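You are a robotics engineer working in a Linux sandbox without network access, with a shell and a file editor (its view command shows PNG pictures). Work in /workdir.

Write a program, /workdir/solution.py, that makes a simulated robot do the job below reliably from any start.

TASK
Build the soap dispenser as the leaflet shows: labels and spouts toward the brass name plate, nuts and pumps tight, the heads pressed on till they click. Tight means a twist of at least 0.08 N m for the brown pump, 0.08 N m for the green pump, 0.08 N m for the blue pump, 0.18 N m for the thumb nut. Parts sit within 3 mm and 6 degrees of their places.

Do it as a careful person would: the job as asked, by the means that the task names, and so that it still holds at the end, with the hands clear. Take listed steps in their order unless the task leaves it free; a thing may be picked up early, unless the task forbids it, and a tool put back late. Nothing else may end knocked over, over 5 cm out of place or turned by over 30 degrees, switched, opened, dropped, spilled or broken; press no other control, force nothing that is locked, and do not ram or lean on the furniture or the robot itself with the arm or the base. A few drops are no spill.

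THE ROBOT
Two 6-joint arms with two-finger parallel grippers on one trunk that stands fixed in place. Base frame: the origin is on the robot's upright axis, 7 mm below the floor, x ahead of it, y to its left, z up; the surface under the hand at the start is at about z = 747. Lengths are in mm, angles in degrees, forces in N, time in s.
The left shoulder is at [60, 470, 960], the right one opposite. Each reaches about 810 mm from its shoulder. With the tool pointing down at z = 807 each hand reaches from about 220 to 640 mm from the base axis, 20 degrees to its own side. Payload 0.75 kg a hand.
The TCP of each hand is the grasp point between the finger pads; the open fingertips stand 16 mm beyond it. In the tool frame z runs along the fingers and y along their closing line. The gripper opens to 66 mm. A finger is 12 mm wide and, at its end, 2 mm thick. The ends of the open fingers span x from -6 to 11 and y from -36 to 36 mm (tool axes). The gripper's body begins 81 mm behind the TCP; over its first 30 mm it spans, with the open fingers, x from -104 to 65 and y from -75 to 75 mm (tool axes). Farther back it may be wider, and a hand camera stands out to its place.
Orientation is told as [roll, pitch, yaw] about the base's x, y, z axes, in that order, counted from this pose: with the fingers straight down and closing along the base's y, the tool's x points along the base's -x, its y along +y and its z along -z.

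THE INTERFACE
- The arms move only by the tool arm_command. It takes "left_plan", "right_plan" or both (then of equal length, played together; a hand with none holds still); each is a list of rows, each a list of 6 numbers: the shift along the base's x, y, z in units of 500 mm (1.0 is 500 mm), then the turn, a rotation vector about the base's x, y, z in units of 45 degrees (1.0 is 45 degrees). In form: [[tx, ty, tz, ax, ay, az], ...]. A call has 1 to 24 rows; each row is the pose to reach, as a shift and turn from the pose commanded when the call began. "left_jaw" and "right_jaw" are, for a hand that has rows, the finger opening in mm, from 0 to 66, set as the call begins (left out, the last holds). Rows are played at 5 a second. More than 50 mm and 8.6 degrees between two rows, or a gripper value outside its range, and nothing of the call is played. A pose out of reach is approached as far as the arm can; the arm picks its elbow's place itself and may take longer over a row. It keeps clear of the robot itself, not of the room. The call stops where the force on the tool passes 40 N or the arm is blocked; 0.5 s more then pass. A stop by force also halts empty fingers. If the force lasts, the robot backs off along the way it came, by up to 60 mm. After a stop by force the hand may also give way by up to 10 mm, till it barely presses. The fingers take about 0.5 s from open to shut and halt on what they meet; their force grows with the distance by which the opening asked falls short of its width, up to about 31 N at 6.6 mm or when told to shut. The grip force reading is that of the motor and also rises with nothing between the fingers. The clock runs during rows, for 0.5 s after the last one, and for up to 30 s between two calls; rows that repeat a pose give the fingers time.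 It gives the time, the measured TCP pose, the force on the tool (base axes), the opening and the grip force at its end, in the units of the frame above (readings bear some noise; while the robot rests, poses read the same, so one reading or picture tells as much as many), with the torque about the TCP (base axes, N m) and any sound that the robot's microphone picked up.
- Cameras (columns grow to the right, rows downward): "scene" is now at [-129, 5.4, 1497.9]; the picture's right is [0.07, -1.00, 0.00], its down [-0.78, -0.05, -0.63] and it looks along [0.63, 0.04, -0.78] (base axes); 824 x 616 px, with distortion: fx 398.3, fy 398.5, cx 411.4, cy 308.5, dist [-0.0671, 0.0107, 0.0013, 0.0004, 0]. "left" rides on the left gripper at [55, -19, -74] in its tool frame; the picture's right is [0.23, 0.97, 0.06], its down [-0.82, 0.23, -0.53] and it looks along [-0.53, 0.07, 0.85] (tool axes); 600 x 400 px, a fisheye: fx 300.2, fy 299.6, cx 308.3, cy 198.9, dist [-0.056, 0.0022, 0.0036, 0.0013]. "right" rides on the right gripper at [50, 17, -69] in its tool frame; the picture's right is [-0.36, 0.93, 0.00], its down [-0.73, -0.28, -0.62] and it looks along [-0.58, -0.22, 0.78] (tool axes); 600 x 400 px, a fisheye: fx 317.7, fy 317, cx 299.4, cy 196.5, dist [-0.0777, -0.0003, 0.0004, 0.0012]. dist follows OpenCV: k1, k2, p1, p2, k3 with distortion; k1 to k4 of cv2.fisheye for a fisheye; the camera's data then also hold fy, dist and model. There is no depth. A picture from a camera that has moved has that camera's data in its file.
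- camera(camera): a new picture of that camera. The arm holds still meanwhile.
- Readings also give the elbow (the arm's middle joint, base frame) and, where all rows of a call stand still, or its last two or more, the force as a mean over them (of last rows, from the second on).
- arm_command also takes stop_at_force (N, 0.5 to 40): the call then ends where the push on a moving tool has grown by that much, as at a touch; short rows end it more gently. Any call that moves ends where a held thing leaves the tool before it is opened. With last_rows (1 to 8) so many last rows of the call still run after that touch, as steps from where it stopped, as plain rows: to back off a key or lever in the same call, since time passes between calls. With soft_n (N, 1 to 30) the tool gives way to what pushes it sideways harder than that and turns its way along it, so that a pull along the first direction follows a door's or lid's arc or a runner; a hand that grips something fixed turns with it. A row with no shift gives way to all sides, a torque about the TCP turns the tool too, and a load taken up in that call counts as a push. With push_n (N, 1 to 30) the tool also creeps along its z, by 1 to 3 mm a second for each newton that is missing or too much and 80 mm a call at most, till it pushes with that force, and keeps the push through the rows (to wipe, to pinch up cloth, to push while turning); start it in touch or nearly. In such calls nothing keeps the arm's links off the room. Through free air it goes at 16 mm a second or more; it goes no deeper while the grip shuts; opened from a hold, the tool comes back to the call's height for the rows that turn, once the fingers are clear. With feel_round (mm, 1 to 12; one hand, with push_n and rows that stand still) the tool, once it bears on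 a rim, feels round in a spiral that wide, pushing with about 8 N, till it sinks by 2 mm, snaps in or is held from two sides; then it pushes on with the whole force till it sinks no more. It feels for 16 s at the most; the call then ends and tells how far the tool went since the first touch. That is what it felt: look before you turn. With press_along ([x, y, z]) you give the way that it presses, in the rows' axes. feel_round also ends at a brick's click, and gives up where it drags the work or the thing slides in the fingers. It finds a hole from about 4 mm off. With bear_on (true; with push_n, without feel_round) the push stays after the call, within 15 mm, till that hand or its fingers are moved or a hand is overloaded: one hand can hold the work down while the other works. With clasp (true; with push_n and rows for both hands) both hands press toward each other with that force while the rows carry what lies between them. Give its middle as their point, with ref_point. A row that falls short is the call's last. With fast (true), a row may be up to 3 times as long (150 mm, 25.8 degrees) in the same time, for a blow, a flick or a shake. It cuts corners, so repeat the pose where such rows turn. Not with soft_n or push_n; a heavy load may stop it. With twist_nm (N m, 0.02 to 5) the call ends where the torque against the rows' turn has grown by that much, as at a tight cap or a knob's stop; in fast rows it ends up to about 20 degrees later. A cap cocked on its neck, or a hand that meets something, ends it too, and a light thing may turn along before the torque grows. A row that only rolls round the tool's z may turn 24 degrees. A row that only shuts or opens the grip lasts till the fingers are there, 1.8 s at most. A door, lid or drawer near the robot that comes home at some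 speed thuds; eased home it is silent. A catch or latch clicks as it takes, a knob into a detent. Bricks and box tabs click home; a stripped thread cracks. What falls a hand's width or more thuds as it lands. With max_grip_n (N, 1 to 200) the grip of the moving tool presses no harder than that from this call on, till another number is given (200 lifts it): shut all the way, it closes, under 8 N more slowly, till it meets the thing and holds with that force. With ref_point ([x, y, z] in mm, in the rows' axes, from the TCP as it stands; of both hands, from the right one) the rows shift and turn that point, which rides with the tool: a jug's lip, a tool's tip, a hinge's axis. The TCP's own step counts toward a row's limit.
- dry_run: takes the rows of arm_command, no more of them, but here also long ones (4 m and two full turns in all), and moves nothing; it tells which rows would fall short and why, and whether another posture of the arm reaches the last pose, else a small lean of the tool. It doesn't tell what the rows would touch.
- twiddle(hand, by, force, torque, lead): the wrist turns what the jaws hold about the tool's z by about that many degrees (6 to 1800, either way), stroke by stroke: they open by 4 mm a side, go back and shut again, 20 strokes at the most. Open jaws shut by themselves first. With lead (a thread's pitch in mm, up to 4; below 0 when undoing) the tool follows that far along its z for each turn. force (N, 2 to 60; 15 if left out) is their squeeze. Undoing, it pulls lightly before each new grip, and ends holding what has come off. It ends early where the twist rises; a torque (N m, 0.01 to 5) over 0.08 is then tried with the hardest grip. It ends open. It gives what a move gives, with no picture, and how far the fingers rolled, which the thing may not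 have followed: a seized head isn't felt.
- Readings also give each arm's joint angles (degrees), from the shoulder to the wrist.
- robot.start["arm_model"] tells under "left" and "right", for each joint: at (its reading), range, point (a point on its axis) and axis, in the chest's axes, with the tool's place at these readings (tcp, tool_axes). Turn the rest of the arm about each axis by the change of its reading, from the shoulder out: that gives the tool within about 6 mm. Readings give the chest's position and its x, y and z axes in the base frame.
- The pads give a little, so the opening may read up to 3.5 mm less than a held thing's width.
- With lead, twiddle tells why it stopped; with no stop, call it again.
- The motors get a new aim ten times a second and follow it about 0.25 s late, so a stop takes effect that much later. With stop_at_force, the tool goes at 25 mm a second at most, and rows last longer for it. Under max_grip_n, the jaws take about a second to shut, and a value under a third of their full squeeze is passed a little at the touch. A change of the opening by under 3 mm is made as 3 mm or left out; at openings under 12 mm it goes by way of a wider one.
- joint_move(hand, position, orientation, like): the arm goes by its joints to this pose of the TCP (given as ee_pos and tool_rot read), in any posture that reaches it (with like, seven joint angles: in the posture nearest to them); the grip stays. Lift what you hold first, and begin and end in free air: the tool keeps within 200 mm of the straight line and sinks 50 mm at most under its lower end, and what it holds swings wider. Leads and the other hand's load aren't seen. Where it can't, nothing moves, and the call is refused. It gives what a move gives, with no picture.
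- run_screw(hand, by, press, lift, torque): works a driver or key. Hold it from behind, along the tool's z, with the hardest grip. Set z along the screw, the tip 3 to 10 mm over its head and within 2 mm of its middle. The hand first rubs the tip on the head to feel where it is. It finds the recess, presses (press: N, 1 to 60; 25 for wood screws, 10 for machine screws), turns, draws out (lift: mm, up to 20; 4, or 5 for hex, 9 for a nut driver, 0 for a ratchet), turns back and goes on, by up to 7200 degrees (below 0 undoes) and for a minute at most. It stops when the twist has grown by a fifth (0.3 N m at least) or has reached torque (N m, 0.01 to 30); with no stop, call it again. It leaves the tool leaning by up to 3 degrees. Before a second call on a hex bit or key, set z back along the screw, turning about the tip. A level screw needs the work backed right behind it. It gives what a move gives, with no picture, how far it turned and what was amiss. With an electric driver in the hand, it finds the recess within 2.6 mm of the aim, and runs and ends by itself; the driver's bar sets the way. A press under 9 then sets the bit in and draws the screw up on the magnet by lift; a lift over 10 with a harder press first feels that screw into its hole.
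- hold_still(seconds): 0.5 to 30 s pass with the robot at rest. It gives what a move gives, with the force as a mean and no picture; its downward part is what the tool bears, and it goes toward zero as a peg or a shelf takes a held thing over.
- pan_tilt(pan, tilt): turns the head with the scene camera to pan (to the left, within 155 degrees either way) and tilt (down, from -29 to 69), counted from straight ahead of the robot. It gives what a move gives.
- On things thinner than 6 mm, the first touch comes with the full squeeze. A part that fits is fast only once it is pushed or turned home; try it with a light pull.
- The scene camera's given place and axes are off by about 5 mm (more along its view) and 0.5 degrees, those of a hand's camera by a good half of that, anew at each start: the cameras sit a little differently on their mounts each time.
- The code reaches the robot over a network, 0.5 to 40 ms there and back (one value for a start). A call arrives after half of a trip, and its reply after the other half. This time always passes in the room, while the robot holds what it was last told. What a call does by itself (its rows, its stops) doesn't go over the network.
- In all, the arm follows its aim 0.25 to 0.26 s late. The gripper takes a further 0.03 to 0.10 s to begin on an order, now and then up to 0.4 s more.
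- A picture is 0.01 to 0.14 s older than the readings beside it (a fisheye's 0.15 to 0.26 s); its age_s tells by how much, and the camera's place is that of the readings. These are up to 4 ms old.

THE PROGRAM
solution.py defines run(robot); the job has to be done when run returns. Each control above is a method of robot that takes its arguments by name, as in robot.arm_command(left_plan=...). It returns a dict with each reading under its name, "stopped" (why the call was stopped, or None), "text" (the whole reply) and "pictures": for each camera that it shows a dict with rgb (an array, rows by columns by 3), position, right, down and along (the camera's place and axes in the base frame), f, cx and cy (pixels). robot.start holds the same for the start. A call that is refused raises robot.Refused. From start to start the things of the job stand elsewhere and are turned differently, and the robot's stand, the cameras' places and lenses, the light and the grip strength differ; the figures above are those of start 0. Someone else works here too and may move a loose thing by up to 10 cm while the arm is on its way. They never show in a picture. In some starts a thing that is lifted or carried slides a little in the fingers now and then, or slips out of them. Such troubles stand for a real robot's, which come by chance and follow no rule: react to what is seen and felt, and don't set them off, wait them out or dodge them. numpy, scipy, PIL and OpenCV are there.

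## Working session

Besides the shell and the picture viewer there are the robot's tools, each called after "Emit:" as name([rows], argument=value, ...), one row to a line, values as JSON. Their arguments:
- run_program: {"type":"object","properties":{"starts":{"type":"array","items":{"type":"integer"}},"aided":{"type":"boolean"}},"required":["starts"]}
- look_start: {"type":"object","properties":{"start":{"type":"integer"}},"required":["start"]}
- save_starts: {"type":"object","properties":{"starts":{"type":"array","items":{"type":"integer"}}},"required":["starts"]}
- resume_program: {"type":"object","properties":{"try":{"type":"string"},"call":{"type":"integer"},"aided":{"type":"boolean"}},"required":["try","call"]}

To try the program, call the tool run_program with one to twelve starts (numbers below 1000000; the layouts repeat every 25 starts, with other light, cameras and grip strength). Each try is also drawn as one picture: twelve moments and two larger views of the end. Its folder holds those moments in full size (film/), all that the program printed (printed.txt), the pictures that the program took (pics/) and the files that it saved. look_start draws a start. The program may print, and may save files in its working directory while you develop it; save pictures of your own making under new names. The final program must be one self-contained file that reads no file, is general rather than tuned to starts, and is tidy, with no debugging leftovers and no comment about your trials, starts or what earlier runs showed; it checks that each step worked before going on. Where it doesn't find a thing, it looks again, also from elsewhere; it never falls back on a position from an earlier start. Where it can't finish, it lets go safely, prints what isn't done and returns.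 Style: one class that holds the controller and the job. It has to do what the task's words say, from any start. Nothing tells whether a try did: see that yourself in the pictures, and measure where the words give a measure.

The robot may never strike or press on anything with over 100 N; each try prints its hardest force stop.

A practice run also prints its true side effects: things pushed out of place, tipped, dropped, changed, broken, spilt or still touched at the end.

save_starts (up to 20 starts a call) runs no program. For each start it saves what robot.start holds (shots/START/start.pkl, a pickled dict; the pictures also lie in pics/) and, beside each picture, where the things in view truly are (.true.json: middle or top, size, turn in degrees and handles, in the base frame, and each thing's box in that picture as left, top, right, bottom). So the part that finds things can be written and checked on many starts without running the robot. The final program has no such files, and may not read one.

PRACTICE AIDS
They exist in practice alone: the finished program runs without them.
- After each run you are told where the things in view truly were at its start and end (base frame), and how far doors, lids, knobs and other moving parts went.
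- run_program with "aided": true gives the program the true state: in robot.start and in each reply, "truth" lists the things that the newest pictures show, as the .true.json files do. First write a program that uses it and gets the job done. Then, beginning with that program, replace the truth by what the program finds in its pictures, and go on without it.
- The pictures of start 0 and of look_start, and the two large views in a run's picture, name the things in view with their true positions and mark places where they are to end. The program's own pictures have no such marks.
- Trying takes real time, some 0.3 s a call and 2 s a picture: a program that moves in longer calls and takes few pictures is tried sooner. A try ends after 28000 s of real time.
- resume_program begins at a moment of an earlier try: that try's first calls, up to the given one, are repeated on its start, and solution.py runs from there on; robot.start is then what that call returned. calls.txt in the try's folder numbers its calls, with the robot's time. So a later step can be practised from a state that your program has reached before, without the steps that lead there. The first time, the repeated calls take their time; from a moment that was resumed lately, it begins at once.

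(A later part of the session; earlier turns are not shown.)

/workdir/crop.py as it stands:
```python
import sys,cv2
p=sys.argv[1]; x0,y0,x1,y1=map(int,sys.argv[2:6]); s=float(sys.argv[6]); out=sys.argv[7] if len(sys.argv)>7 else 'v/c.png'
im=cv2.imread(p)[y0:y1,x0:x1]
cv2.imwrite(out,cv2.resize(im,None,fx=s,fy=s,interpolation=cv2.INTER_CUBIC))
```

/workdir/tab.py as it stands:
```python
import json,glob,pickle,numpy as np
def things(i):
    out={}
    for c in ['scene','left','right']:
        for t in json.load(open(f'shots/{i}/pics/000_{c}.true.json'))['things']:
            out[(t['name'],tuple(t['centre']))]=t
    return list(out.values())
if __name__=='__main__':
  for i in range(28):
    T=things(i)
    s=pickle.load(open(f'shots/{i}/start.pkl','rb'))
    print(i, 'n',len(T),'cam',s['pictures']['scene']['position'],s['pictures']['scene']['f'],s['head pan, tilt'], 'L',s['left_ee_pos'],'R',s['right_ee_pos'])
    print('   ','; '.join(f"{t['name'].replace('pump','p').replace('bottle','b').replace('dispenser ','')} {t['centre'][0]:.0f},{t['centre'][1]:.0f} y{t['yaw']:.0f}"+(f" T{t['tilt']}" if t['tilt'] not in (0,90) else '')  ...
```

```bash
cd /workdir; ls runs/004_start1 runs/004_start1/pics; head -c 3000 runs/004_start1/printed.txt | cut -c1-400; sed -n 3,75p runs/004_start1/printed.txt | cut -c1-200; head -5 runs/004_start1/calls.txt
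```

```text
runs/004_start1:
calls.txt
film
film.png
log.pkl
pics
printed.txt
solution.py

runs/004_start1/pics:
000_left.json
000_left.png
000_right.json
000_right.png
000_scene.json
000_scene.png
006_scene.json
006_scene.png
011_left.json
011_left.png
014_left.json
014_left.png
017_left.json
017_left.png
021_left.json
021_left.png
024_left.json
024_left.png
028_left.json
028_left.png
031_left.json
031_left.png
034_left.json
034_left.png
038_left.json
038_left.png
041_left.json
041_left.png
045_left.json
045_left.png
048_right.json
048_right.png
052_right.json
052_right.png
055_right.json
055_right.png
059_right.json
059_right.png
062_right.json
062_right.png
066_right.json
066_right.png
069_right.json
069_right.png
073_right.json
073_right.png
076_right.json
076_right.png
/workdir/runs/004_start1 True 3.13.15 (main, Aug  5 2026, 12:25:43) [GCC 15.3.0] ['Refused', 'start']
[{'name': 'dispenser base', 'centre': [466.0, 64.0, 806.0], 'size': [270.0, 78.0, 122.0], 'yaw': -70.0, 'tilt': 0, 'foot_top_z': [745.0, 866.0]}, {'name': 'brown bottle', 'centre': [481.0, 271.0, 806.0], 'size': [48.0, 48.0, 122.0], 'yaw': 21.0, 'tilt': 0, 'foot_top_z': [745.0, 867.0]}, {'name': 'green bottle', 'centre': [567.0, 326.0, 806.0], 'size': [48.0, 48.0, 122.0], 'yaw': -4.0, 'tilt': 0, '
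arm_command 1.34 [] None 2.7
  err [ 4.4 -4.2  3.3] [-0.5 -0.3  0.1] [5.8, -0.6, 1.5] [0.05, -0.24, 0.03] [5.2, -21.7, 0.0, 113.2, 0.5, 88.2, 5.3]
arm_command 0.35 [] None 3.5
  err [-1.2  0.4  0.4] [-0.5  0.1  0. ] [6.4, -1.0, 2.1] [-0.02, 0.04, -0.02] [4.2, -22.5, 0.0, 114.4, 0.5, 88.3, 4.2]
t: 3.5
left_ee_pos: [298.8, 450.4, 1050.4]
left_tool_rot: [-0.5, 0.1, 0.0]
left_force: [6.4, -1.0, 2.1]
left_wrist_torque: [-0.02, 0.04, -0.02]
left_opening: 66.0
left_grasp_force: 0.0
left_joint angles: [4.2, -22.5, 0.0, 114.4, 0.5, 88.3, 4.2]
left_elbow: [-0.1, 473.9, 1260.2]
right_ee_pos: [323.0, -140.9, 994.6]
right_tool_rot: [-0.7, 0.5, 0.3]
right_force: [0.4, 1.2, 0.1]
right_wrist_torque: [0.11, -0.11, 0.0]
right_opening: 66.0
right_grasp_force: 0.0
right_joint 
arm_command 1.34 [] None 2.7
  err [ 4.4 -4.2  3.3] [-0.5 -0.3  0.1] [5.8, -0.6, 1.5] [0.05, -0.24, 0.03] [5.2, -21.7, 0.0, 113.2, 0.5, 88.2, 5.3]
arm_command 0.35 [] None 3.5
  err [-1.2  0.4  0.4] [-0.5  0.1  0. ] [6.4, -1.0, 2.1] [-0.02, 0.04, -0.02] [4.2, -22.5, 0.0, 114.4, 0.5, 88.3, 4.2]
t: 3.5
left_ee_pos: [298.8, 450.4, 1050.4]
left_tool_rot: [-0.5, 0.1, 0.0]
left_force: [6.4, -1.0, 2.1]
left_wrist_torque: [-0.02, 0.04, -0.02]
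left_opening: 66.0
left_grasp_force: 0.0
left_joint angles: [4.2, -22.5, 0.0, 114.4, 0.5, 88.3, 4.2]
left_elbow: [-0.1, 473.9, 1260.2]
right_ee_pos: [323.0, -140.9, 994.6]
right_tool_rot: [-0.7, 0.5, 0.3]
right_force: [0.4, 1.2, 0.1]
right_wrist_torque: [0.11, -0.11, 0.0]
right_opening: 66.0
right_grasp_force: 0.0
right_joint angles: [51.4, 13.4, 0.0, 85.1, 0.0, 82.5, 51.0]
right_elbow: [139.1, -371.1, 1238.0]
left joints allow a turn about the tool's z of: [180.0, -170.0]
chest position: [0.2, -0.1, 960.2]
chest axes: [[1.0, 0.0, 0.0], [0.0, 1.0, 0.0], [0.0, 0.0, 1.0]]
head pan, tilt: [3.2, 54.7]
arm_command 1.26 [] None 6.2
  err [ 1.8 -1.5  4.3] [0.6 0.  0.1] [5.6, 1.5, 1.8] [-0.05, -0.17, -0.04] [3.9, -22.0, 0.0, 113.3, 0.6, 88.8, 3.8]
arm_command 0.69 [] None 6.9
  err [-0.6  0.   1.7] [0.3 0.5 0.1] [5.9, 0.0, 2.5] [0.06, 0.12, -0.01] [4.6, -22.2, 0.0, 113.9, 0.3, 88.8, 4.4]
camera 0.69 ['scene'] None None
taken
pan_tilt 0.43 [] None 7.9
t: 7.9
left_ee_pos: [298.7, 450.4, 1050.3]
left_tool_rot: [-0.5, 0.1, 0.0]
left_force: [5.7, -1.0, 2.7]
left_wrist_torque: [-0.02, 0.03, 0.06]
left_opening: 66.0
left_grasp_force: 0.0
left_joint angles: [4.2, -22.6, 0.0, 114.4, 0.5, 88.3, 4.2]
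left_elbow: [-0.1, 473.9, 1260.2]
right_ee_pos: [299.3, -450.1, 1051.7]
right_tool_rot: [0.2, 0.5, 0.1]
right_force: [6.1, -0.4, 2.3]
right_wrist_torque: [0.05, 0.13, 0.02]
right_opening: 66.0
right_grasp_force: 0.1
right_joint angles: [4.6, -22.2, 0.0, 113.9, 0.3, 88.8, 4.4]
right_elbow: [2.2, -474.9, 1260.1]
chest position: [0.2, -0.1, 960.2]
chest axes: [[1.0, 0.0, 0.0], [0.0, 1.0, 0.0], [0.0, 0.0, 1.0]]
head pan, tilt: [0.1, 52.1]
arm_command 1.42 [] None 11.3
  err [-0.7  4.9 -5.1] [ 0.9 -0.1 -0.1] [-8.1, 9.9, -3.3] [-0.1, 0.01, -0.03] [46.8, 49.2, 0.0, 24.5, -0.7, 106.9, 46.5]
arm_command 0.34 [] None 12.0
  err [ 0.6  0.4 -0.6] [ 0.2 -0.1 -0.2] [-3.8, 4.2, -0.2] [-0.09, -0.15, 0.02] [46.9, 53.6, 0.0, 15.1, -0.2, 111.4, 46.6]
camera 0.83 ['left'] None None
arm_command 0.57 [] None 13.3
  err [ -1.3  -1.  -10.9] [0.6 1.  0.2] [13.6, -13.9, 0.5] [0.15, 0.1, -0.04] [46.9, 47.1, 0.0, 45.2, 0.4, 88.9, 47.1]
arm_command 0.32 [] None 14.0
  err [-2.  -0.3 -3.5] [0.2 0.6 0.2] [8.9, -8.2, -1.4] [-0.04, 0.02, 0.03] [46.9, 46.1, 0.0, 45.7, 0.4, 88.9, 47.1]
camera 0.63 ['left'] None None
arm_command 0.55 [] None 15.1
  err [1.4 1.3 4.6] [ 0.7 -0.8 -0.2] [-2.2, 2.4, -2.5] [-0.18, -0.07, -0.02] [47.1, 45.7, 0.0, 44.8, -1.1, 89.5, 66.9]
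arm_command 0.36 [] None 15.8
  err [-0.5 -0.7  1.4] [ 0.3 -0.3 -0.2] [10.8, -11.3, 0.8] [0.21, 0.12, 0.03] [47.1, 45.7, 0.0, 45.4, -0.4, 88.9, 66.9]
camera 0.62 ['left'] None None
arm_command 1.48 [] None 19.2
  err [-2.3 -0.2 10. ] [-0.6  2.8  0.4] [-10.1, 11.0, -2.2] [-0.18, -0.07, 0.03] [46.2, 47.0, 0.0, 41.4, 2.4, 93.1, -23.3]
arm_command 0.61 [] None 19.9
  err [  2.1   1.5 -12.9] [0.6 1.1 0.1] [11.4, -12.0, 1.2] [0.12, 0.16, 0.01] [46.5, 47.3, 0.0, 45.2, 0.3, 88.7, -23.5]
camera 0.55 ['left'] None None
arm_command 1.65 [] None 23.2
1 2.7 s arm_command
2 3.5 s arm_command
3 6.2 s arm_command
4 6.9 s arm_command
5 6.9 s camera
```

View /workdir/runs/004_start1/film.png

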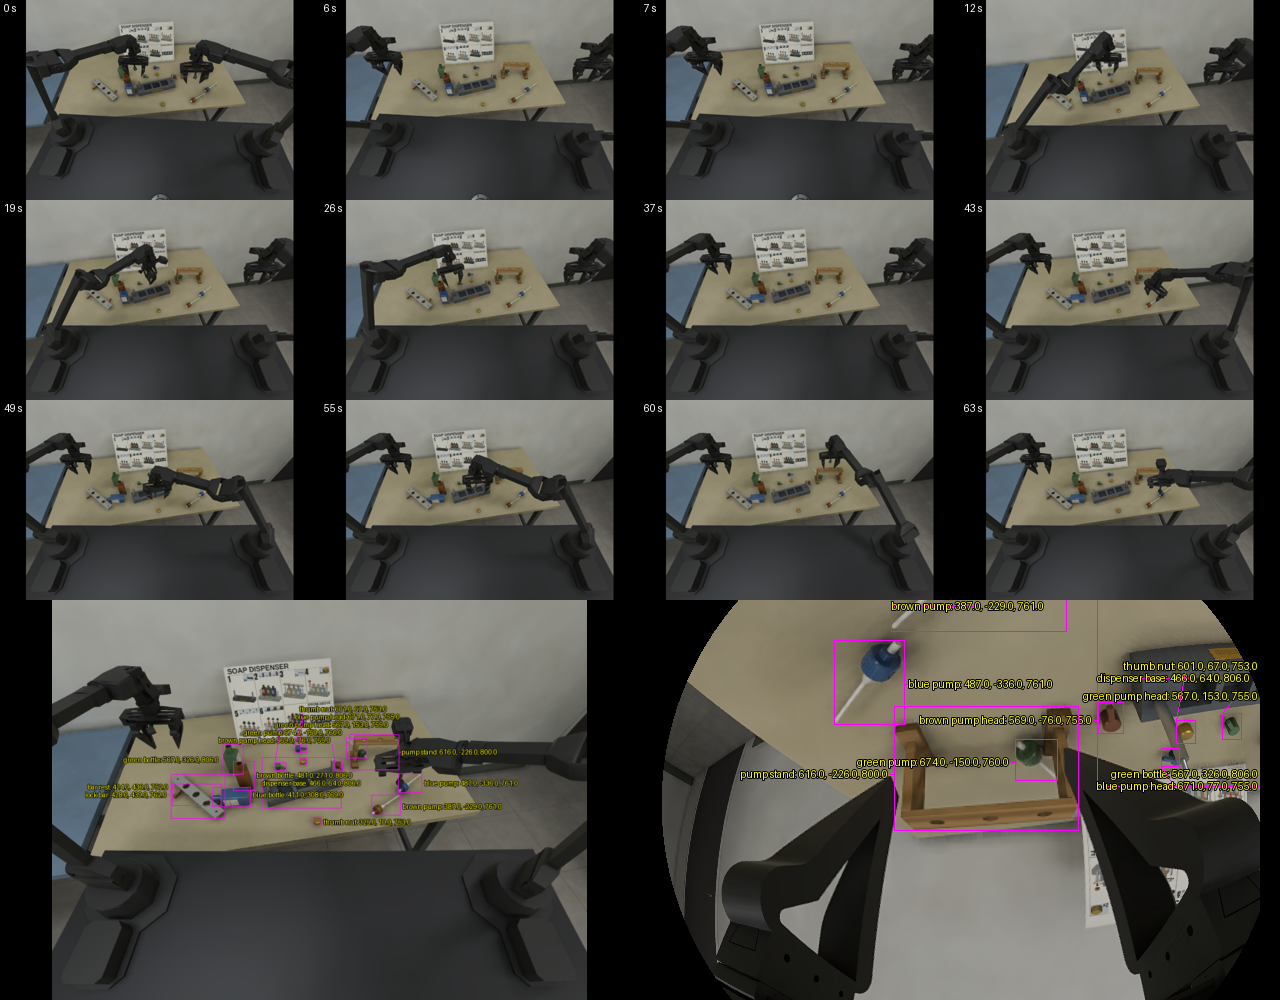

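```bash
cd /workdir; cat > mont.py <<'E'
import sys,cv2,numpy as np
# mont.py out cols scale files...
out=sys.argv[1]; cols=int(sys.argv[2]); s=float(sys.argv[3]); fs=sys.argv[4:]
ims=[]
for f in fs:
    im=cv2.imread(f); im=cv2.resize(im,None,fx=s,fy=s,interpolation=cv2.INTER_CUBIC if s>1 else cv2.INTER_AREA)
    cv2.putText(im,f.split('/')[-1][:-4],(3,14),0,0.5,(0,255,255),1); ims.append(im)
H=max(i.shape[0] for i in ims); W=max(i.shape[1] for i in ims)
ims=[cv2.copyMakeBorder(i,0,H-i.shape[0],0,W-i.shape[1],0) for i in ims]
while len(ims)%cols: ims.append(np.zeros_like(ims[0]))
cv2.imwrite(out,np.vstack([np.hstack(ims[i:i+cols]) for i in range(0,len(ims),cols)]))
E
P=runs/004_start1/pics; python3 mont.py v/a.png 3 1 $P/0{14,21,24,31,34,41}_left.png $P/0{48,52,55,62,66,73}_right.png
```

```text
(no output)
```

View /workdir/v/a.png

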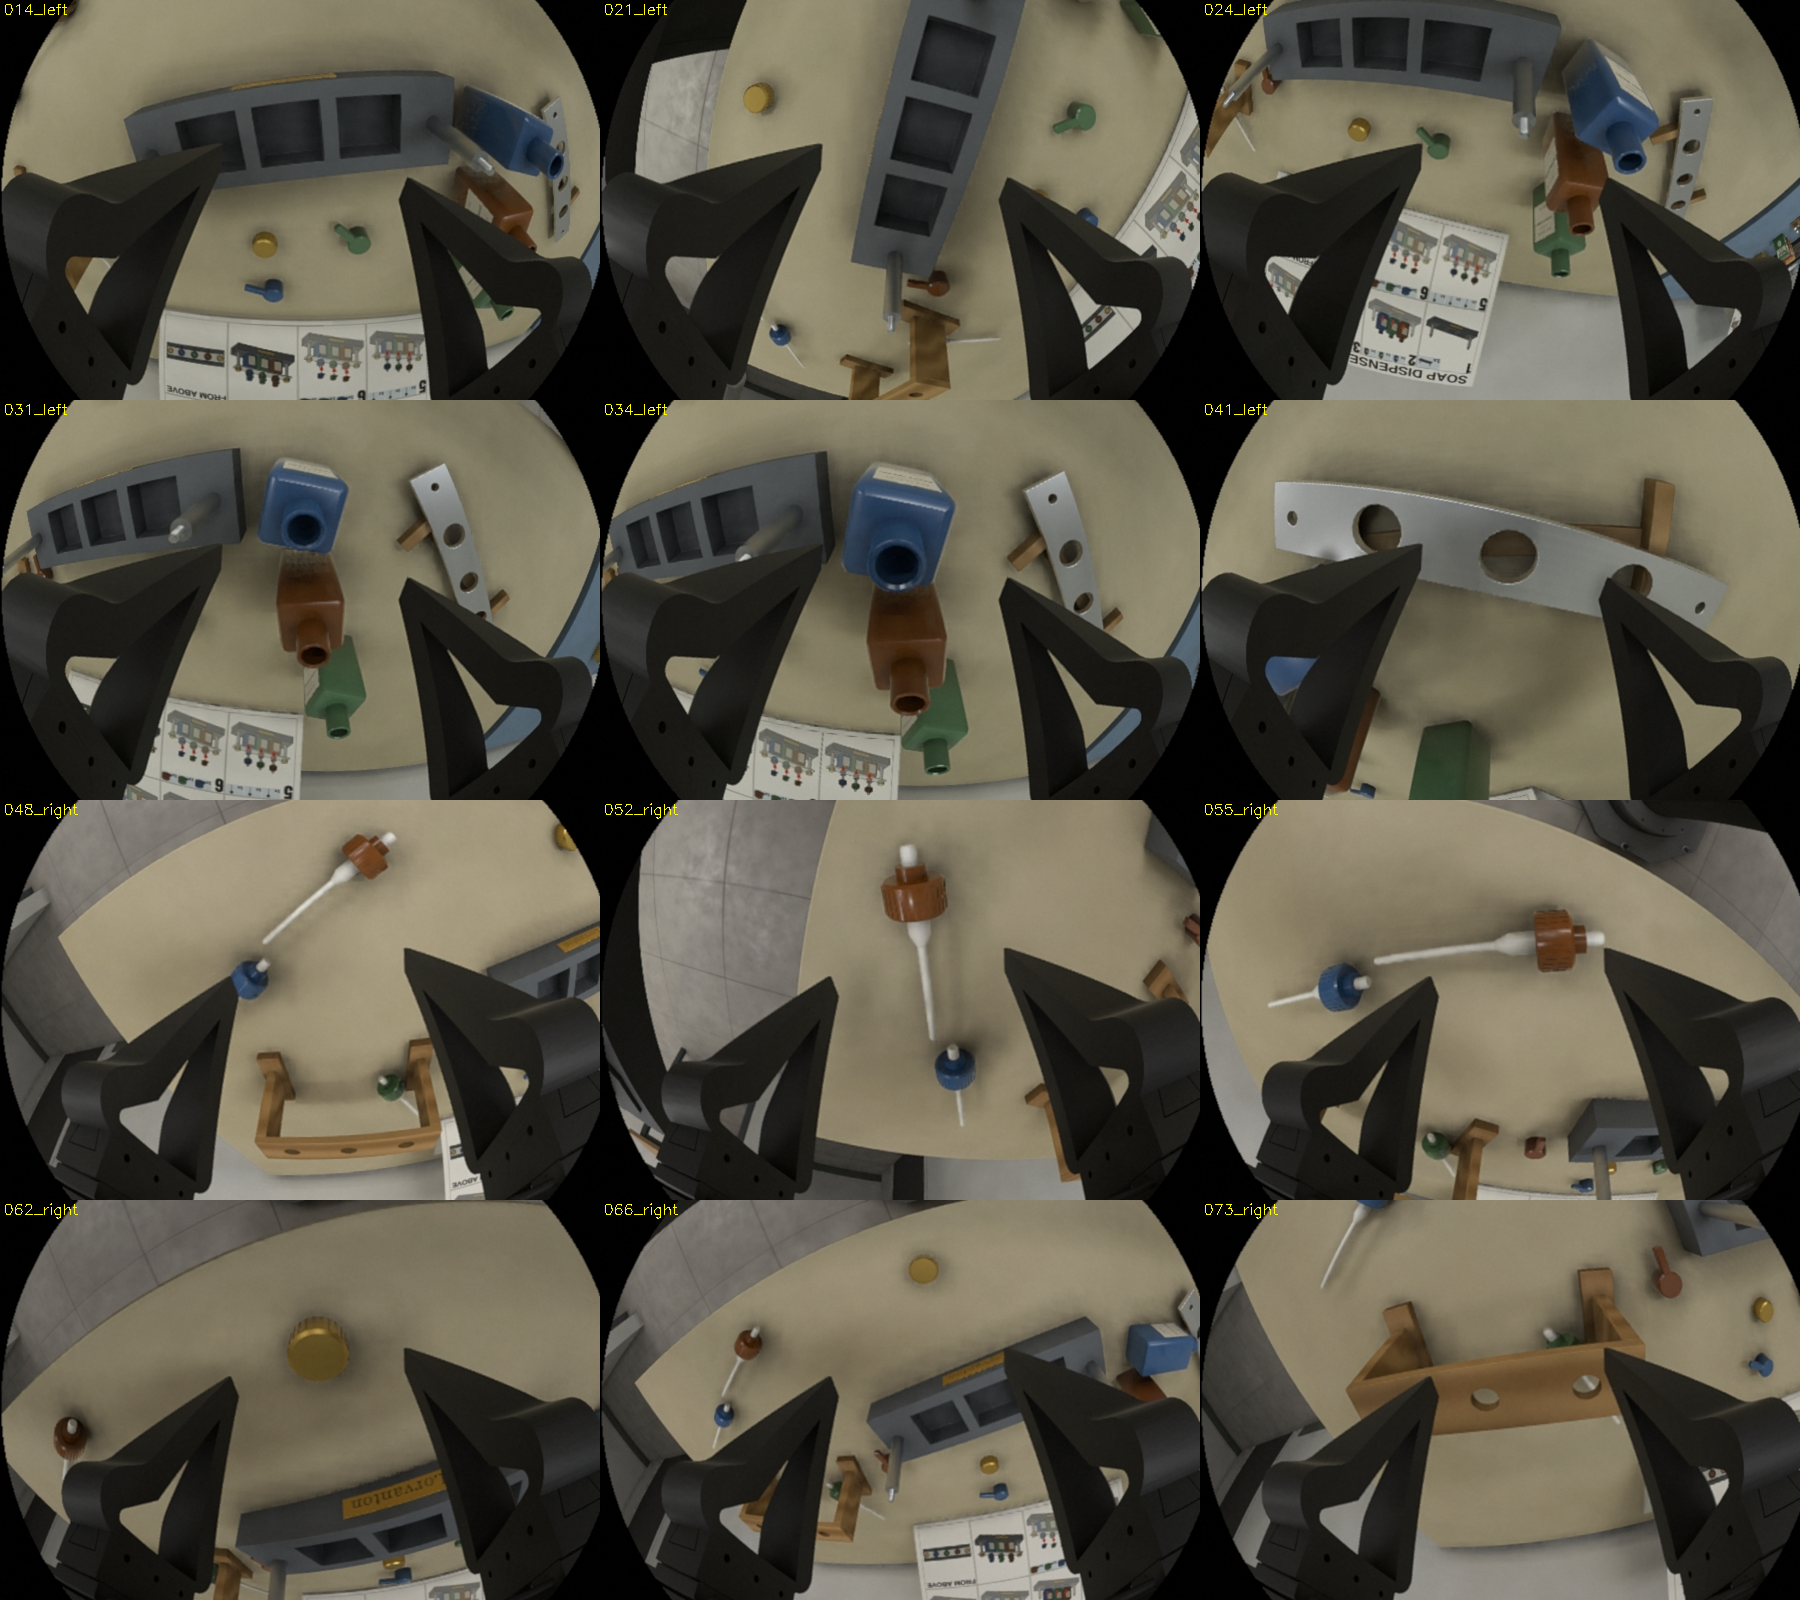

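```bash
cd /workdir
python3 - <<'E'
import pickle
L=pickle.load(open('/workdir/runs/004_start1/log.pkl','rb'))
for n,k,o in L[6:12]:
    print(n,list(o.keys()))
n,k,o=L[8]
print({a:b for a,b in o.items() if a not in('pictures','truth')}); print(o['truth'][:2]); print({a:b for a,b in o['pictures']['left'].items() if a!='rgb'})
E
P=runs/004_start1/pics; python3 crop.py $P/055_right.png 150 80 430 200 5 v/a.png;python3 crop.py $P/034_left.png 0 40 400 260 3.5 v/b.png; python3 mont.py v/c.png 1 1 v/a.png v/b.png
```

```text
arm_command ['stopped', 'text', 't', 'left_ee_pos', 'left_tool_rot', 'left_force', 'left_wrist_torque', 'left_opening', 'left_grasp_force', 'left_joint angles', 'left_elbow', 'right_ee_pos', 'right_tool_rot', 'right_force', 'right_wrist_torque', 'right_opening', 'right_grasp_force', 'right_joint angles', 'right_elbow', "left joints allow a turn about the tool's z of", 'chest position', 'chest axes', 'head pan, tilt', 'truth', 'pictures']
arm_command ['stopped', 'text', 't', 'left_ee_pos', 'left_tool_rot', 'left_force', 'left_wrist_torque', 'left_opening', 'left_grasp_force', 'left_joint angles', 'left_elbow', 'right_ee_pos', 'right_tool_rot', 'right_force', 'right_wrist_torque', 'right_opening', 'right_grasp_force', 'right_joint angles', 'right_elbow', "left joints allow a turn about the tool's z of", 'chest position', 'chest axes', 'head pan, tilt', 'truth', 'pictures']
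camera ['stopped', 'text', 'taken', 'truth', 'pictures']
arm_command ['stopped', 'text', 't', 'left_ee_pos', 'left_tool_rot', 'left_force', 'left_wrist_torque', 'left_opening', 'left_grasp_force', 'left_joint angles', 'left_elbow', 'right_ee_pos', 'right_tool_rot', 'right_force', 'right_wrist_torque', 'right_opening', 'right_grasp_force', 'right_joint angles', 'right_elbow', "left joints allow a turn about the tool's z of", 'chest position', 'chest axes', 'head pan, tilt', 'truth', 'pictures']
arm_command ['stopped', 'text', 't', 'left_ee_pos', 'left_tool_rot', 'left_force', 'left_wrist_torque', 'left_opening', 'left_grasp_force', 'left_joint angles', 'left_elbow', 'right_ee_pos', 'right_tool_rot', 'right_force', 'right_wrist_torque', 'right_opening', 'right_grasp_force', 'right_joint angles', 'right_elbow', "left joints allow a turn about the tool's z of", 'chest position', 'chest axes', 'head pan, tilt', 'truth', 'pictures']
camera ['stopped', 'text', 'taken', 'truth', 'pictures']
{'stopped': None, 'text': 'taken', 'taken': ''}
[{'name': 'dispenser base', 'centre': [466.0, 64.0, 806.0], 'size': [270.0, 78.0, 122.0], 'yaw': -70.0, 'tilt': 0, 'foot_top_z': [745.0, 866.0]}, {'name': 'brown bottle', 'centre': [481.0, 271.0, 806.0], 'size': [48.0, 48.0, 122.0], 'yaw': 21.0, 'tilt': 0, 'foot_top_z': [745.0, 867.0]}]
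{'position': array([ 393. ,   55.4, 1068.8]), 'right': array([-0.1821,  0.9832, -0.012 ]), 'down': array([0.8326, 0.1607, 0.53  ]), 'along': array([ 0.5231,  0.0866, -0.8479]), 'f': 293.2, 'cx': 304.1, 'cy': 195.5, 'fy': 292.6, 'dist': array([-0.0515, -0.0129,  0.0024,  0.0007]), 'model': 'fisheye', 'age_s': 0.193}
```

View /workdir/v/c.png

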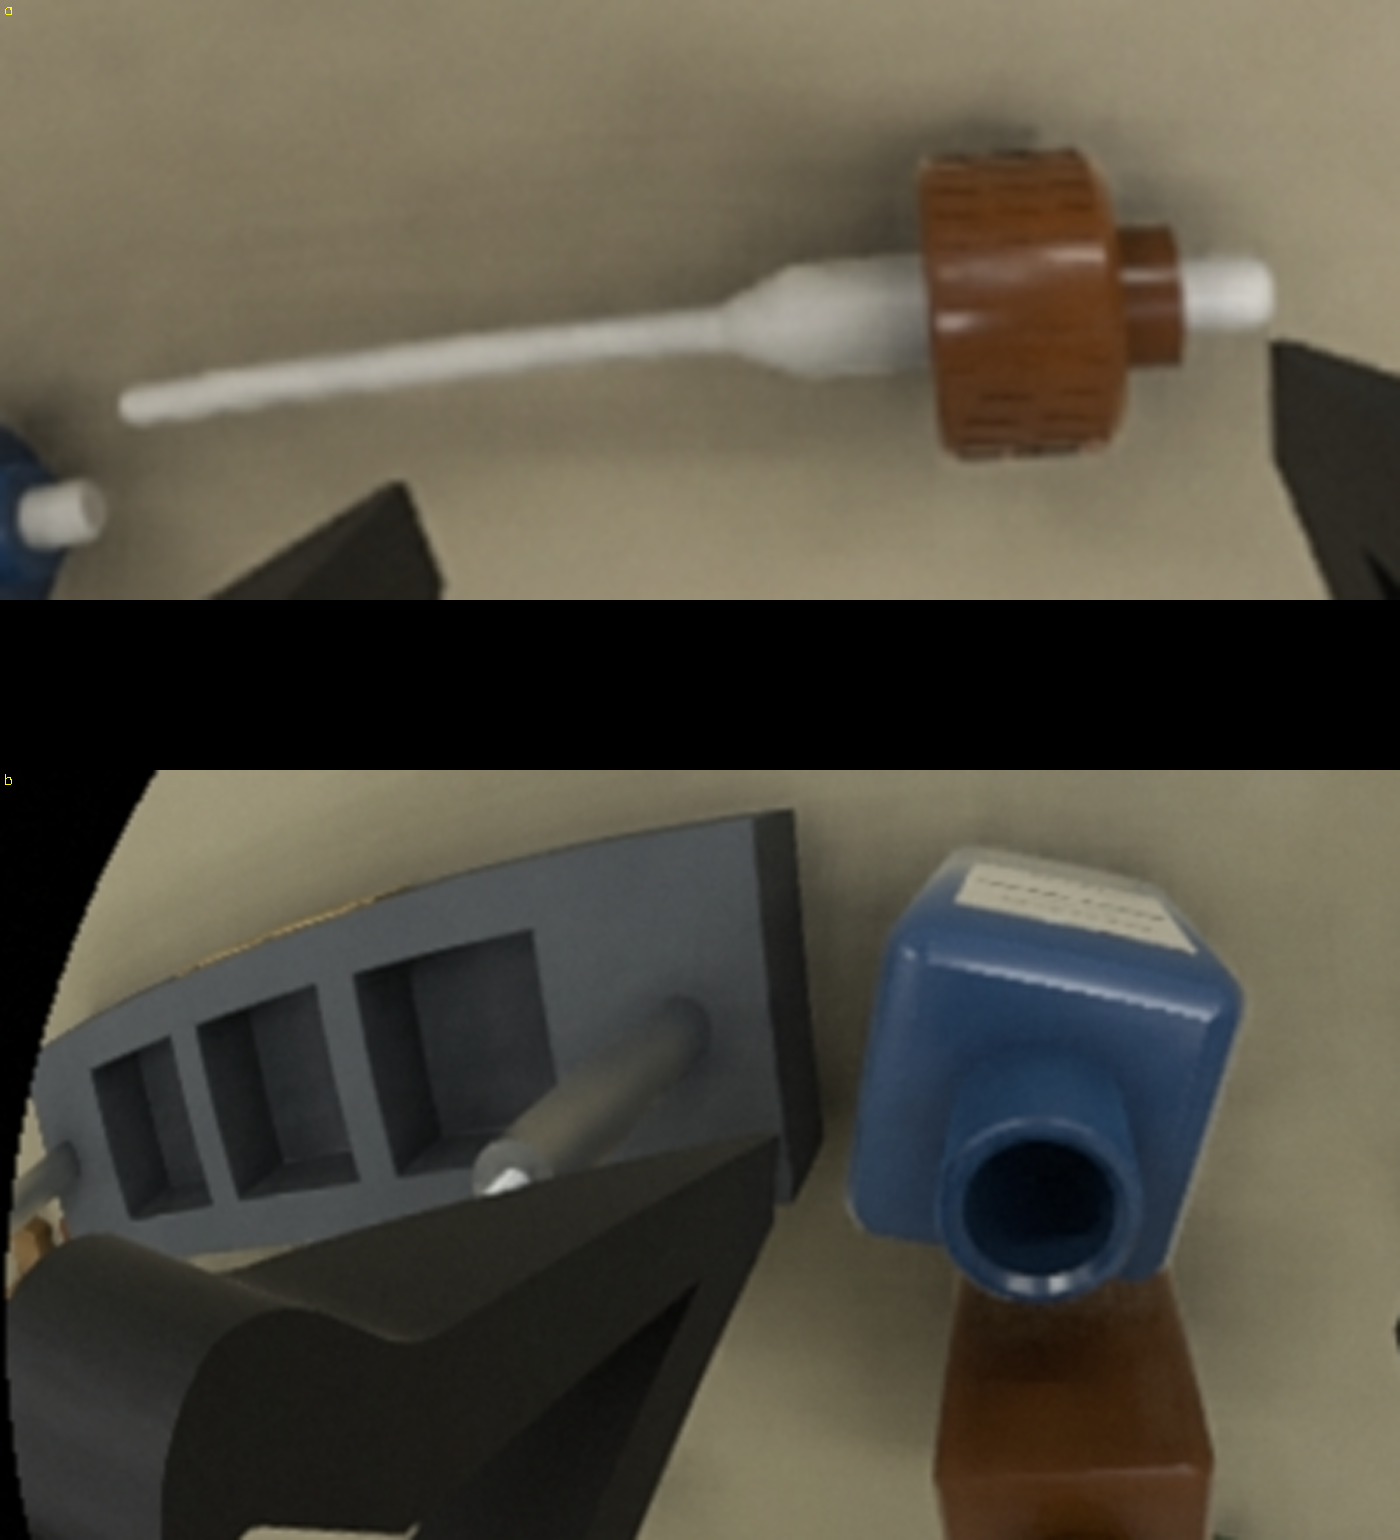

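```bash
mkdir -p /workdir/dev; cd /workdir/dev; cat > geo.py <<'E'
import numpy as np, cv2
from scipy.spatial.transform import Rotation
np.set_printoptions(precision=2,suppress=True,linewidth=200)
DOWN=np.diag([-1.,1,-1]); EX,EY,EZ=np.eye(3)
def unit(v): v=np.asarray(v,float); return v/np.maximum(np.linalg.norm(v,axis=-1,keepdims=True),1e-9)
def turn(v): return Rotation.from_rotvec(np.radians(v)).as_matrix()
def rotvec(R): return np.degrees(Rotation.from_matrix(R[:3,:3]).as_rotvec())
def frame(p=(0,0,0),R=np.eye(3)):
    T=np.eye(4); T[:3,:3]=R; T[:3,3]=p; return T
def inv(T): return frame(-T[:3,:3].T@T[:3,3],T[:3,:3].T)
def apply(T,P): return np.asarray(P,float)@T[:3,:3].T+T[:3,3]
def rpy(r,p,y): return Rotation.from_euler('xyz',[r,p,y],degrees=True).as_matrix()@DOWN
def upright(x,y,z,yaw): return frame((x,y,z),turn(EZ*yaw))
def tool(o,h): return frame(o[h+'_ee_pos'],rpy(*o[h+'_tool_rot']))
def nudge(T,d): return frame(T[:3,3]+d[:3],turn(d[3:])@T[:3,:3])
def gap(A,B): return np.r_[A[:3,3]-B[:3,3],rotvec(A[:3,:3]@B[:3,:3].T)]
class View:
    def __init__(s,pic):
        s.rgb=pic['rgb']; s.f=np.array([pic['f'],pic['fy']]); s.c=np.array([pic['cx'],pic['cy']]); s.k=np.array(pic['dist']); s.fish=pic['model']=='fisheye'
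        R=np.array([pic['right'],pic['down'],pic['along']]).T; u,_,v=np.linalg.svd(R)
        s.T=frame(pic['position'],u@v); s.T0=s.T.copy()
        s.img=cv2.GaussianBlur(s.rgb.astype(np.float32),(0,0),0.7); s.h,s.w=s.rgb.shape[:2]
    def px(s,Q):
        k=s.k
        if s.fish:
            r=np.maximum(np.hypot(Q[...,0],Q[...,1]),1e-9); t=np.arctan2(r,Q[...,2]); t2=np.minimum(t*t,2.)
            d=t*(1+t2*(k[0]+t2*(k[1]+t2*(k[2]+t2*k[3]))))
            return Q[...,:2]*(d/r)[...,None]*s.f+s.c
        z=np.maximum(Q[...,2],1.); x,y=Q[...,0]/z,Q[...,1]/z; r2=np.minimum(x*x+y*y,2.5); d=1+r2*(k[0]+r2*(k[1]+r2*k[4]))
        return np.stack([x*d+2*k[2]*x*y+k[3]*(r2+2*x*x),y*d+k[2]*(r2+2*y*y)+2*k[3]*x*y],-1)*s.f+s.c
    def project(s,P,T=None): return s.px(apply(inv(s.T if T is None else T),P))
    def rays(s,uv):
        uv=np.asarray(uv,float).reshape(-1,1,2); K=np.array([[s.f[0],0,s.c[0]],[0,s.f[1],s.c[1]],[0,0,1]])
        xy=(cv2.fisheye.undistortPoints(uv,K,s.k) if s.fish else cv2.undistortPoints(uv,K,s.k))[:,0]
        return unit(np.c_[xy,np.ones(len(xy))])@s.T[:3,:3].T
    def on_plane(s,uv,z):
        d=s.rays(uv); return s.T[:3,3]+d*((z-s.T[2,3])/d[:,2:])
class Shape:
    def __init__(s): s.rows=[]; s.boxes=[]; s.cyls=[]
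    def add(s,P,T,A,B,r,kind):
        n=len(P); s.rows.append(np.c_[P,np.broadcast_to(T,(n,3)),np.broadcast_to(A,(n,3)),np.broadcast_to(B,(n,3)),np.broadcast_to(r,n),np.full(n,kind)])
    def line(s,a,b,A,B,n,r=0,kind=1):
        a,b=np.array(a,float),np.array(b,float); t=(np.arange(n)+.5)/n
        s.add(a+t[:,None]*(b-a),unit(b-a),A,B,r,kind)
    def box(s,lo,hi,n,r=0,kind=1):
        s.boxes.append(np.array([lo,hi],float)+[[.4*r],[-.4*r]]); c=np.array([lo,hi],float)+[[r],[-r]]; E=np.eye(3)
        for i in range(3):
            j,k=(i+1)%3,(i+2)%3
            for u in (0,1):
                for v in (0,1):
                    if n[i]:
                        a=c[0].copy(); a[j]=c[u,j]; a[k]=c[v,k]; b=a.copy(); b[i]=c[1,i]
                        s.line(a,b,E[j]*(2*u-1),E[k]*(2*v-1),n[i],r,kind)
    def rim(s,c,R,up,n,r=0,kind=1,hole=False):
        a=(np.arange(n)+.5)*2*np.pi/n; o=np.c_[np.cos(a),np.sin(a),0*a]
        s.add(np.array(c,float)+o*(R-r)-EZ*up*r,np.cross(EZ,o),EZ*up,-o if hole else o,r,2 if hole else kind)
    def tube(s,x,y,z0,z1,r0,r1,n,solid=True):
        t=(np.arange(n)+.5)/n; P=np.c_[0*t+x,0*t+y,z0+t*(z1-z0)]
        for k in (3,4): s.add(P,EZ,EX,EY,r0+t*(r1-r0),k)
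        if solid: s.cyls.append((x,y,min(z0,z1),max(z0,z1),min(r0,r1)))
    def done(s): s.E=np.vstack(s.rows); return s
    def outline(s,eye):
        E=s.E; P,T,A,B,r,kind=E[:,:3],E[:,3:6],E[:,6:9],E[:,9:12],E[:,12],E[:,13]
        v=unit(eye-P); a,b=(A*v).sum(1),(B*v).sum(1); n=unit(np.cross(T,v))
        sg=np.where(kind>=3,7-2*kind,np.sign(((A+B)*n).sum(1))); n=n*sg[:,None]
        ok=(kind>=3)|((kind<2)&(a*b<0))|((kind==1)&(a>0)&(b>0))|((kind==2)&(a>.08))
        sil=(kind>=3)|((kind<2)&(a*b<0))
        return P+n*r[:,None],T,n,ok,sil
    def hides(s,eye,P,grow=-.6):
        d=P-eye; d=np.where(abs(d)<1e-9,1e-9,d); out=np.zeros(len(P),bool)
        for lo,hi in s.boxes:
            a,b=(lo-grow-eye)/d,(hi+grow-eye)/d; t0=np.minimum(a,b).max(1); t1=np.maximum(a,b).min(1)
            out|=(t0<t1)&(t0<1)&(t1>0)
        for x,y,z0,z1,r in s.cyls:
            e=eye[:2]-(x,y); A=(d[:,:2]**2).sum(1); B=d[:,:2]@e/A; D=B*B-(e@e-(r+grow)**2)/A; q=np.sqrt(np.maximum(D,0))
            a,b=(z0-grow-eye[2])/d[:,2],(z1+grow-eye[2])/d[:,2]
            t0=np.maximum(-B-q,np.minimum(a,b)); t1=np.minimum(-B+q,np.maximum(a,b))
            out|=(D>0)&(t0<t1)&(t0<1)&(t1>0)
        return out
E
cat > models.py <<'E'
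from geo import *
PAR=dict(bH=30.,bL=135.,bW=39.,pk=25.,pitch=60.,post=118.,postR=7.,postH=104.,studR=3.5,studH=122.,
 bo=24.,boR=5.,boH=98.,neckR=12.,neckI=9.,boT=122.,
 barL=132.,barW=20.,barT=6.,barHole=14.,barPitch=60.,barPost=118.,barSm=4.,
 nutR=13.,nutH=16.,nutr=1.5, hR=12.5,hH=20.,hr=2.,spL=35.5,spW=4.5,spZ0=11.,spZ1=19.,
 cR=16.,cH=19.,cr=1.5,chR=7.,chH=7.,stR=3.5,top=36.,pbR=6.,pbL=13.,pcL=21.,tuR=2.3,tuL=98.,
 sL=103.,sW=20.,sH=110.,sT=10.,sleg=12.,sF=45.,sFT=10.,sFW=12.,sP=60.,sHole=8.,slegX=90.,sTL=96.)
def build(p):
    g=type('P',(),p); M={}
    s=Shape(); s.box((-g.bL,-g.bW,0),(g.bL,g.bW,g.bH),(30,10,4))
    for c in (-g.pitch,0,g.pitch):
        for d in (-1,1):
            s.line((c-g.pk,d*g.pk,g.bH),(c+g.pk,d*g.pk,g.bH),EZ,-d*EY,7,kind=2); s.line((c+d*g.pk,-g.pk,g.bH),(c+d*g.pk,g.pk,g.bH),EZ,-d*EX,7,kind=2)
    for x in (-g.post,g.post):
        s.tube(x,0,g.bH+8,g.postH,g.postR,g.postR,8); s.rim((x,0,g.postH),g.postR,1,12); s.tube(x,0,g.postH+3,g.studH,g.studR,g.studR,4); s.rim((x,0,g.studH),g.studR,1,8,kind=0)
    M['base']=s.done()
    s=Shape(); s.box((-g.bo,-g.bo,0),(g.bo,g.bo,g.boH),(7,7,12),g.boR,0); s.tube(0,0,g.boH+3,g.boT,g.neckR,g.neckR,5); s.rim((0,0,g.boT),g.neckR,1,24,kind=0); s.rim((0,0,g.boT),g.neckI,1,20,hole=True)
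    M['bottle']=s.done()
    s=Shape(); s.box((-g.barL,-g.barW,0),(g.barL,g.barW,g.barT),(30,6,0),kind=0)
    for x in (-g.barPitch,0,g.barPitch): s.rim((x,0,g.barT),g.barHole,1,20,hole=True)
    for x in (-g.barPost,g.barPost): s.rim((x,0,g.barT),g.barSm,1,10,hole=True)
    M['bar']=s.done()
    s=Shape(); s.tube(0,0,1,g.nutH-1,g.nutR,g.nutR,4); s.rim((0,0,g.nutH),g.nutR,1,32,g.nutr,0); s.rim((0,0,0),g.nutR,-1,32,.5,0)
    M['nut']=s.done()
    s=Shape(); s.tube(0,0,1,g.hH-2,g.hR,g.hR,4); s.rim((0,0,g.hH),g.hR,1,32,g.hr,0); s.rim((0,0,0),g.hR,-1,32,.5,0); s.box((-g.spW,-g.spL,g.spZ0),(g.spW,-10,g.spZ1),(3,8,2),1.5,0)
    M['head']=s.done()
    s=Shape(); s.tube(0,0,1,g.cH-1,g.cR,g.cR,5); s.rim((0,0,g.cH),g.cR,1,32,g.cr,0); s.rim((0,0,0),g.cR,-1,32,.5,0)
    s.tube(0,0,g.cH,g.cH+g.chH,g.chR,g.chR,3); s.rim((0,0,g.cH+g.chH),g.chR,1,16,kind=0); s.tube(0,0,g.cH+g.chH,g.top-1,g.stR,g.stR,3); s.rim((0,0,g.top),g.stR,1,10,1,0)
    s.tube(0,0,0,-g.pbL,g.pbR,g.pbR,4); s.tube(0,0,-g.pbL,-g.pcL,g.pbR,g.tuR,3); s.tube(0,0,-g.pcL,-g.tuL+1,g.tuR,g.tuR,14); s.rim((0,0,-g.tuL),g.tuR,-1,8,.5,0)
    M['pump']=s.done()
    s=Shape(); s.box((-g.sTL,-g.sW,g.sH-g.sT),(g.sTL,g.sW,g.sH),(20,5,2))
    for d in (-1,1):
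        s.box((d*g.slegX-g.sleg/2,-g.sW,g.sFT),(d*g.slegX+g.sleg/2,g.sW,g.sH-g.sT),(0,0,9)); s.box((d*g.slegX-g.sFW,-g.sF,0),(d*g.slegX+g.sFW,g.sF,g.sFT),(3,9,1))
    for x in (-g.sP,0,g.sP): s.rim((x,0,g.sH),g.sHole,1,14,hole=True)
    M['stand']=s.done()
    return M
def kind(n):
    for k,v in [('base','base'),('bottle','bottle'),('lock','bar'),('nut','nut'),('head','head'),('stand','stand'),('pump','pump')]:
        if k in n: return v
def true_pose(t,g=PAR):
    k=kind(t['name']); c=np.array(t['centre']); z=c[2]-t['size'][2]/2
    if k=='pump' and t['tilt']>45:
        a=np.radians(t['yaw']); d=np.array([np.cos(a),np.sin(a),0]); R=np.c_[EZ,np.cross(-d,EZ),-d]
        return frame(c+d*(g['top']-67),R)
    if k=='head': return upright(c[0],c[1],z,t['yaw'])@frame((0,11.5,0))
    return upright(c[0],c[1],z,t['yaw'])
def samples(v,things,i,T=None):
    T=v.T if T is None else T
    sh,X=things[i]; eye=apply(inv(X),T[:3,3]); P,Tg,n,ok,sil=sh.outline(eye); idx=np.nonzero(ok)[0]; W=apply(X,P[idx]); h=np.zeros(len(idx),bool)
    for j,(s2,X2) in enumerate(things):
        I=inv(X2); h|=s2.hides(apply(I,T[:3,3]),apply(I,W),-.6 if j==i else .5)
    idx=idx[~h]; W=W[~h]; uv=v.project(W,T); t=unit(v.project(W+Tg[idx]@X[:3,:3].T*.5,T)-uv); N=np.c_[-t[:,1],t[:,0]]
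    k=(uv[:,0]>4)&(uv[:,1]>4)&(uv[:,0]<v.w-5)&(uv[:,1]<v.h-5)
    if v.fish: k&=np.linalg.norm(uv-(300,200),axis=1)<290
    if getattr(v,'mask',None) is not None: k[k]&=~v.mask[uv[k,1].astype(int),uv[k,0].astype(int)]
    return idx[k],W[k],uv[k],N[k]
def draw(v,things,S=2,col=(0,255,255)):
    im=cv2.resize(v.rgb[...,::-1],None,fx=S,fy=S,interpolation=cv2.INTER_CUBIC)
    for i in range(len(things)):
        for p in samples(v,things,i)[2]: cv2.circle(im,tuple(((p+.5)*S*16-8).astype(int)),14,col,-1,cv2.LINE_AA,4)
    return im
E
cat > t1.py <<'E'
from models import *
import pickle
L=pickle.load(open('../runs/004_start1/log.pkl','rb')); M=build(PAR)
pics=[(list(o['pictures'].values())[0],o['truth']) for n,k,o in L if n=='camera']
ims=[]
for i in (2,4,7,13):
    v=View(pics[i][0]); th=[(M[kind(t['name'])],true_pose(t)) for t in pics[i][1] if kind(t['name'])]
    ims.append(draw(v,th,1.5))
cv2.imwrite('../v/a.png',np.vstack([np.hstack(ims[:2]),np.hstack(ims[2:])]))
v=View(pics[0][0]); th=[(M[kind(t['name'])],true_pose(t)) for t in pics[0][1] if kind(t['name'])]
cv2.imwrite('../v/b.png',draw(v,th,4)[700:1400,700:2500])
E
python3 t1.py
```

```text
(no output)
```

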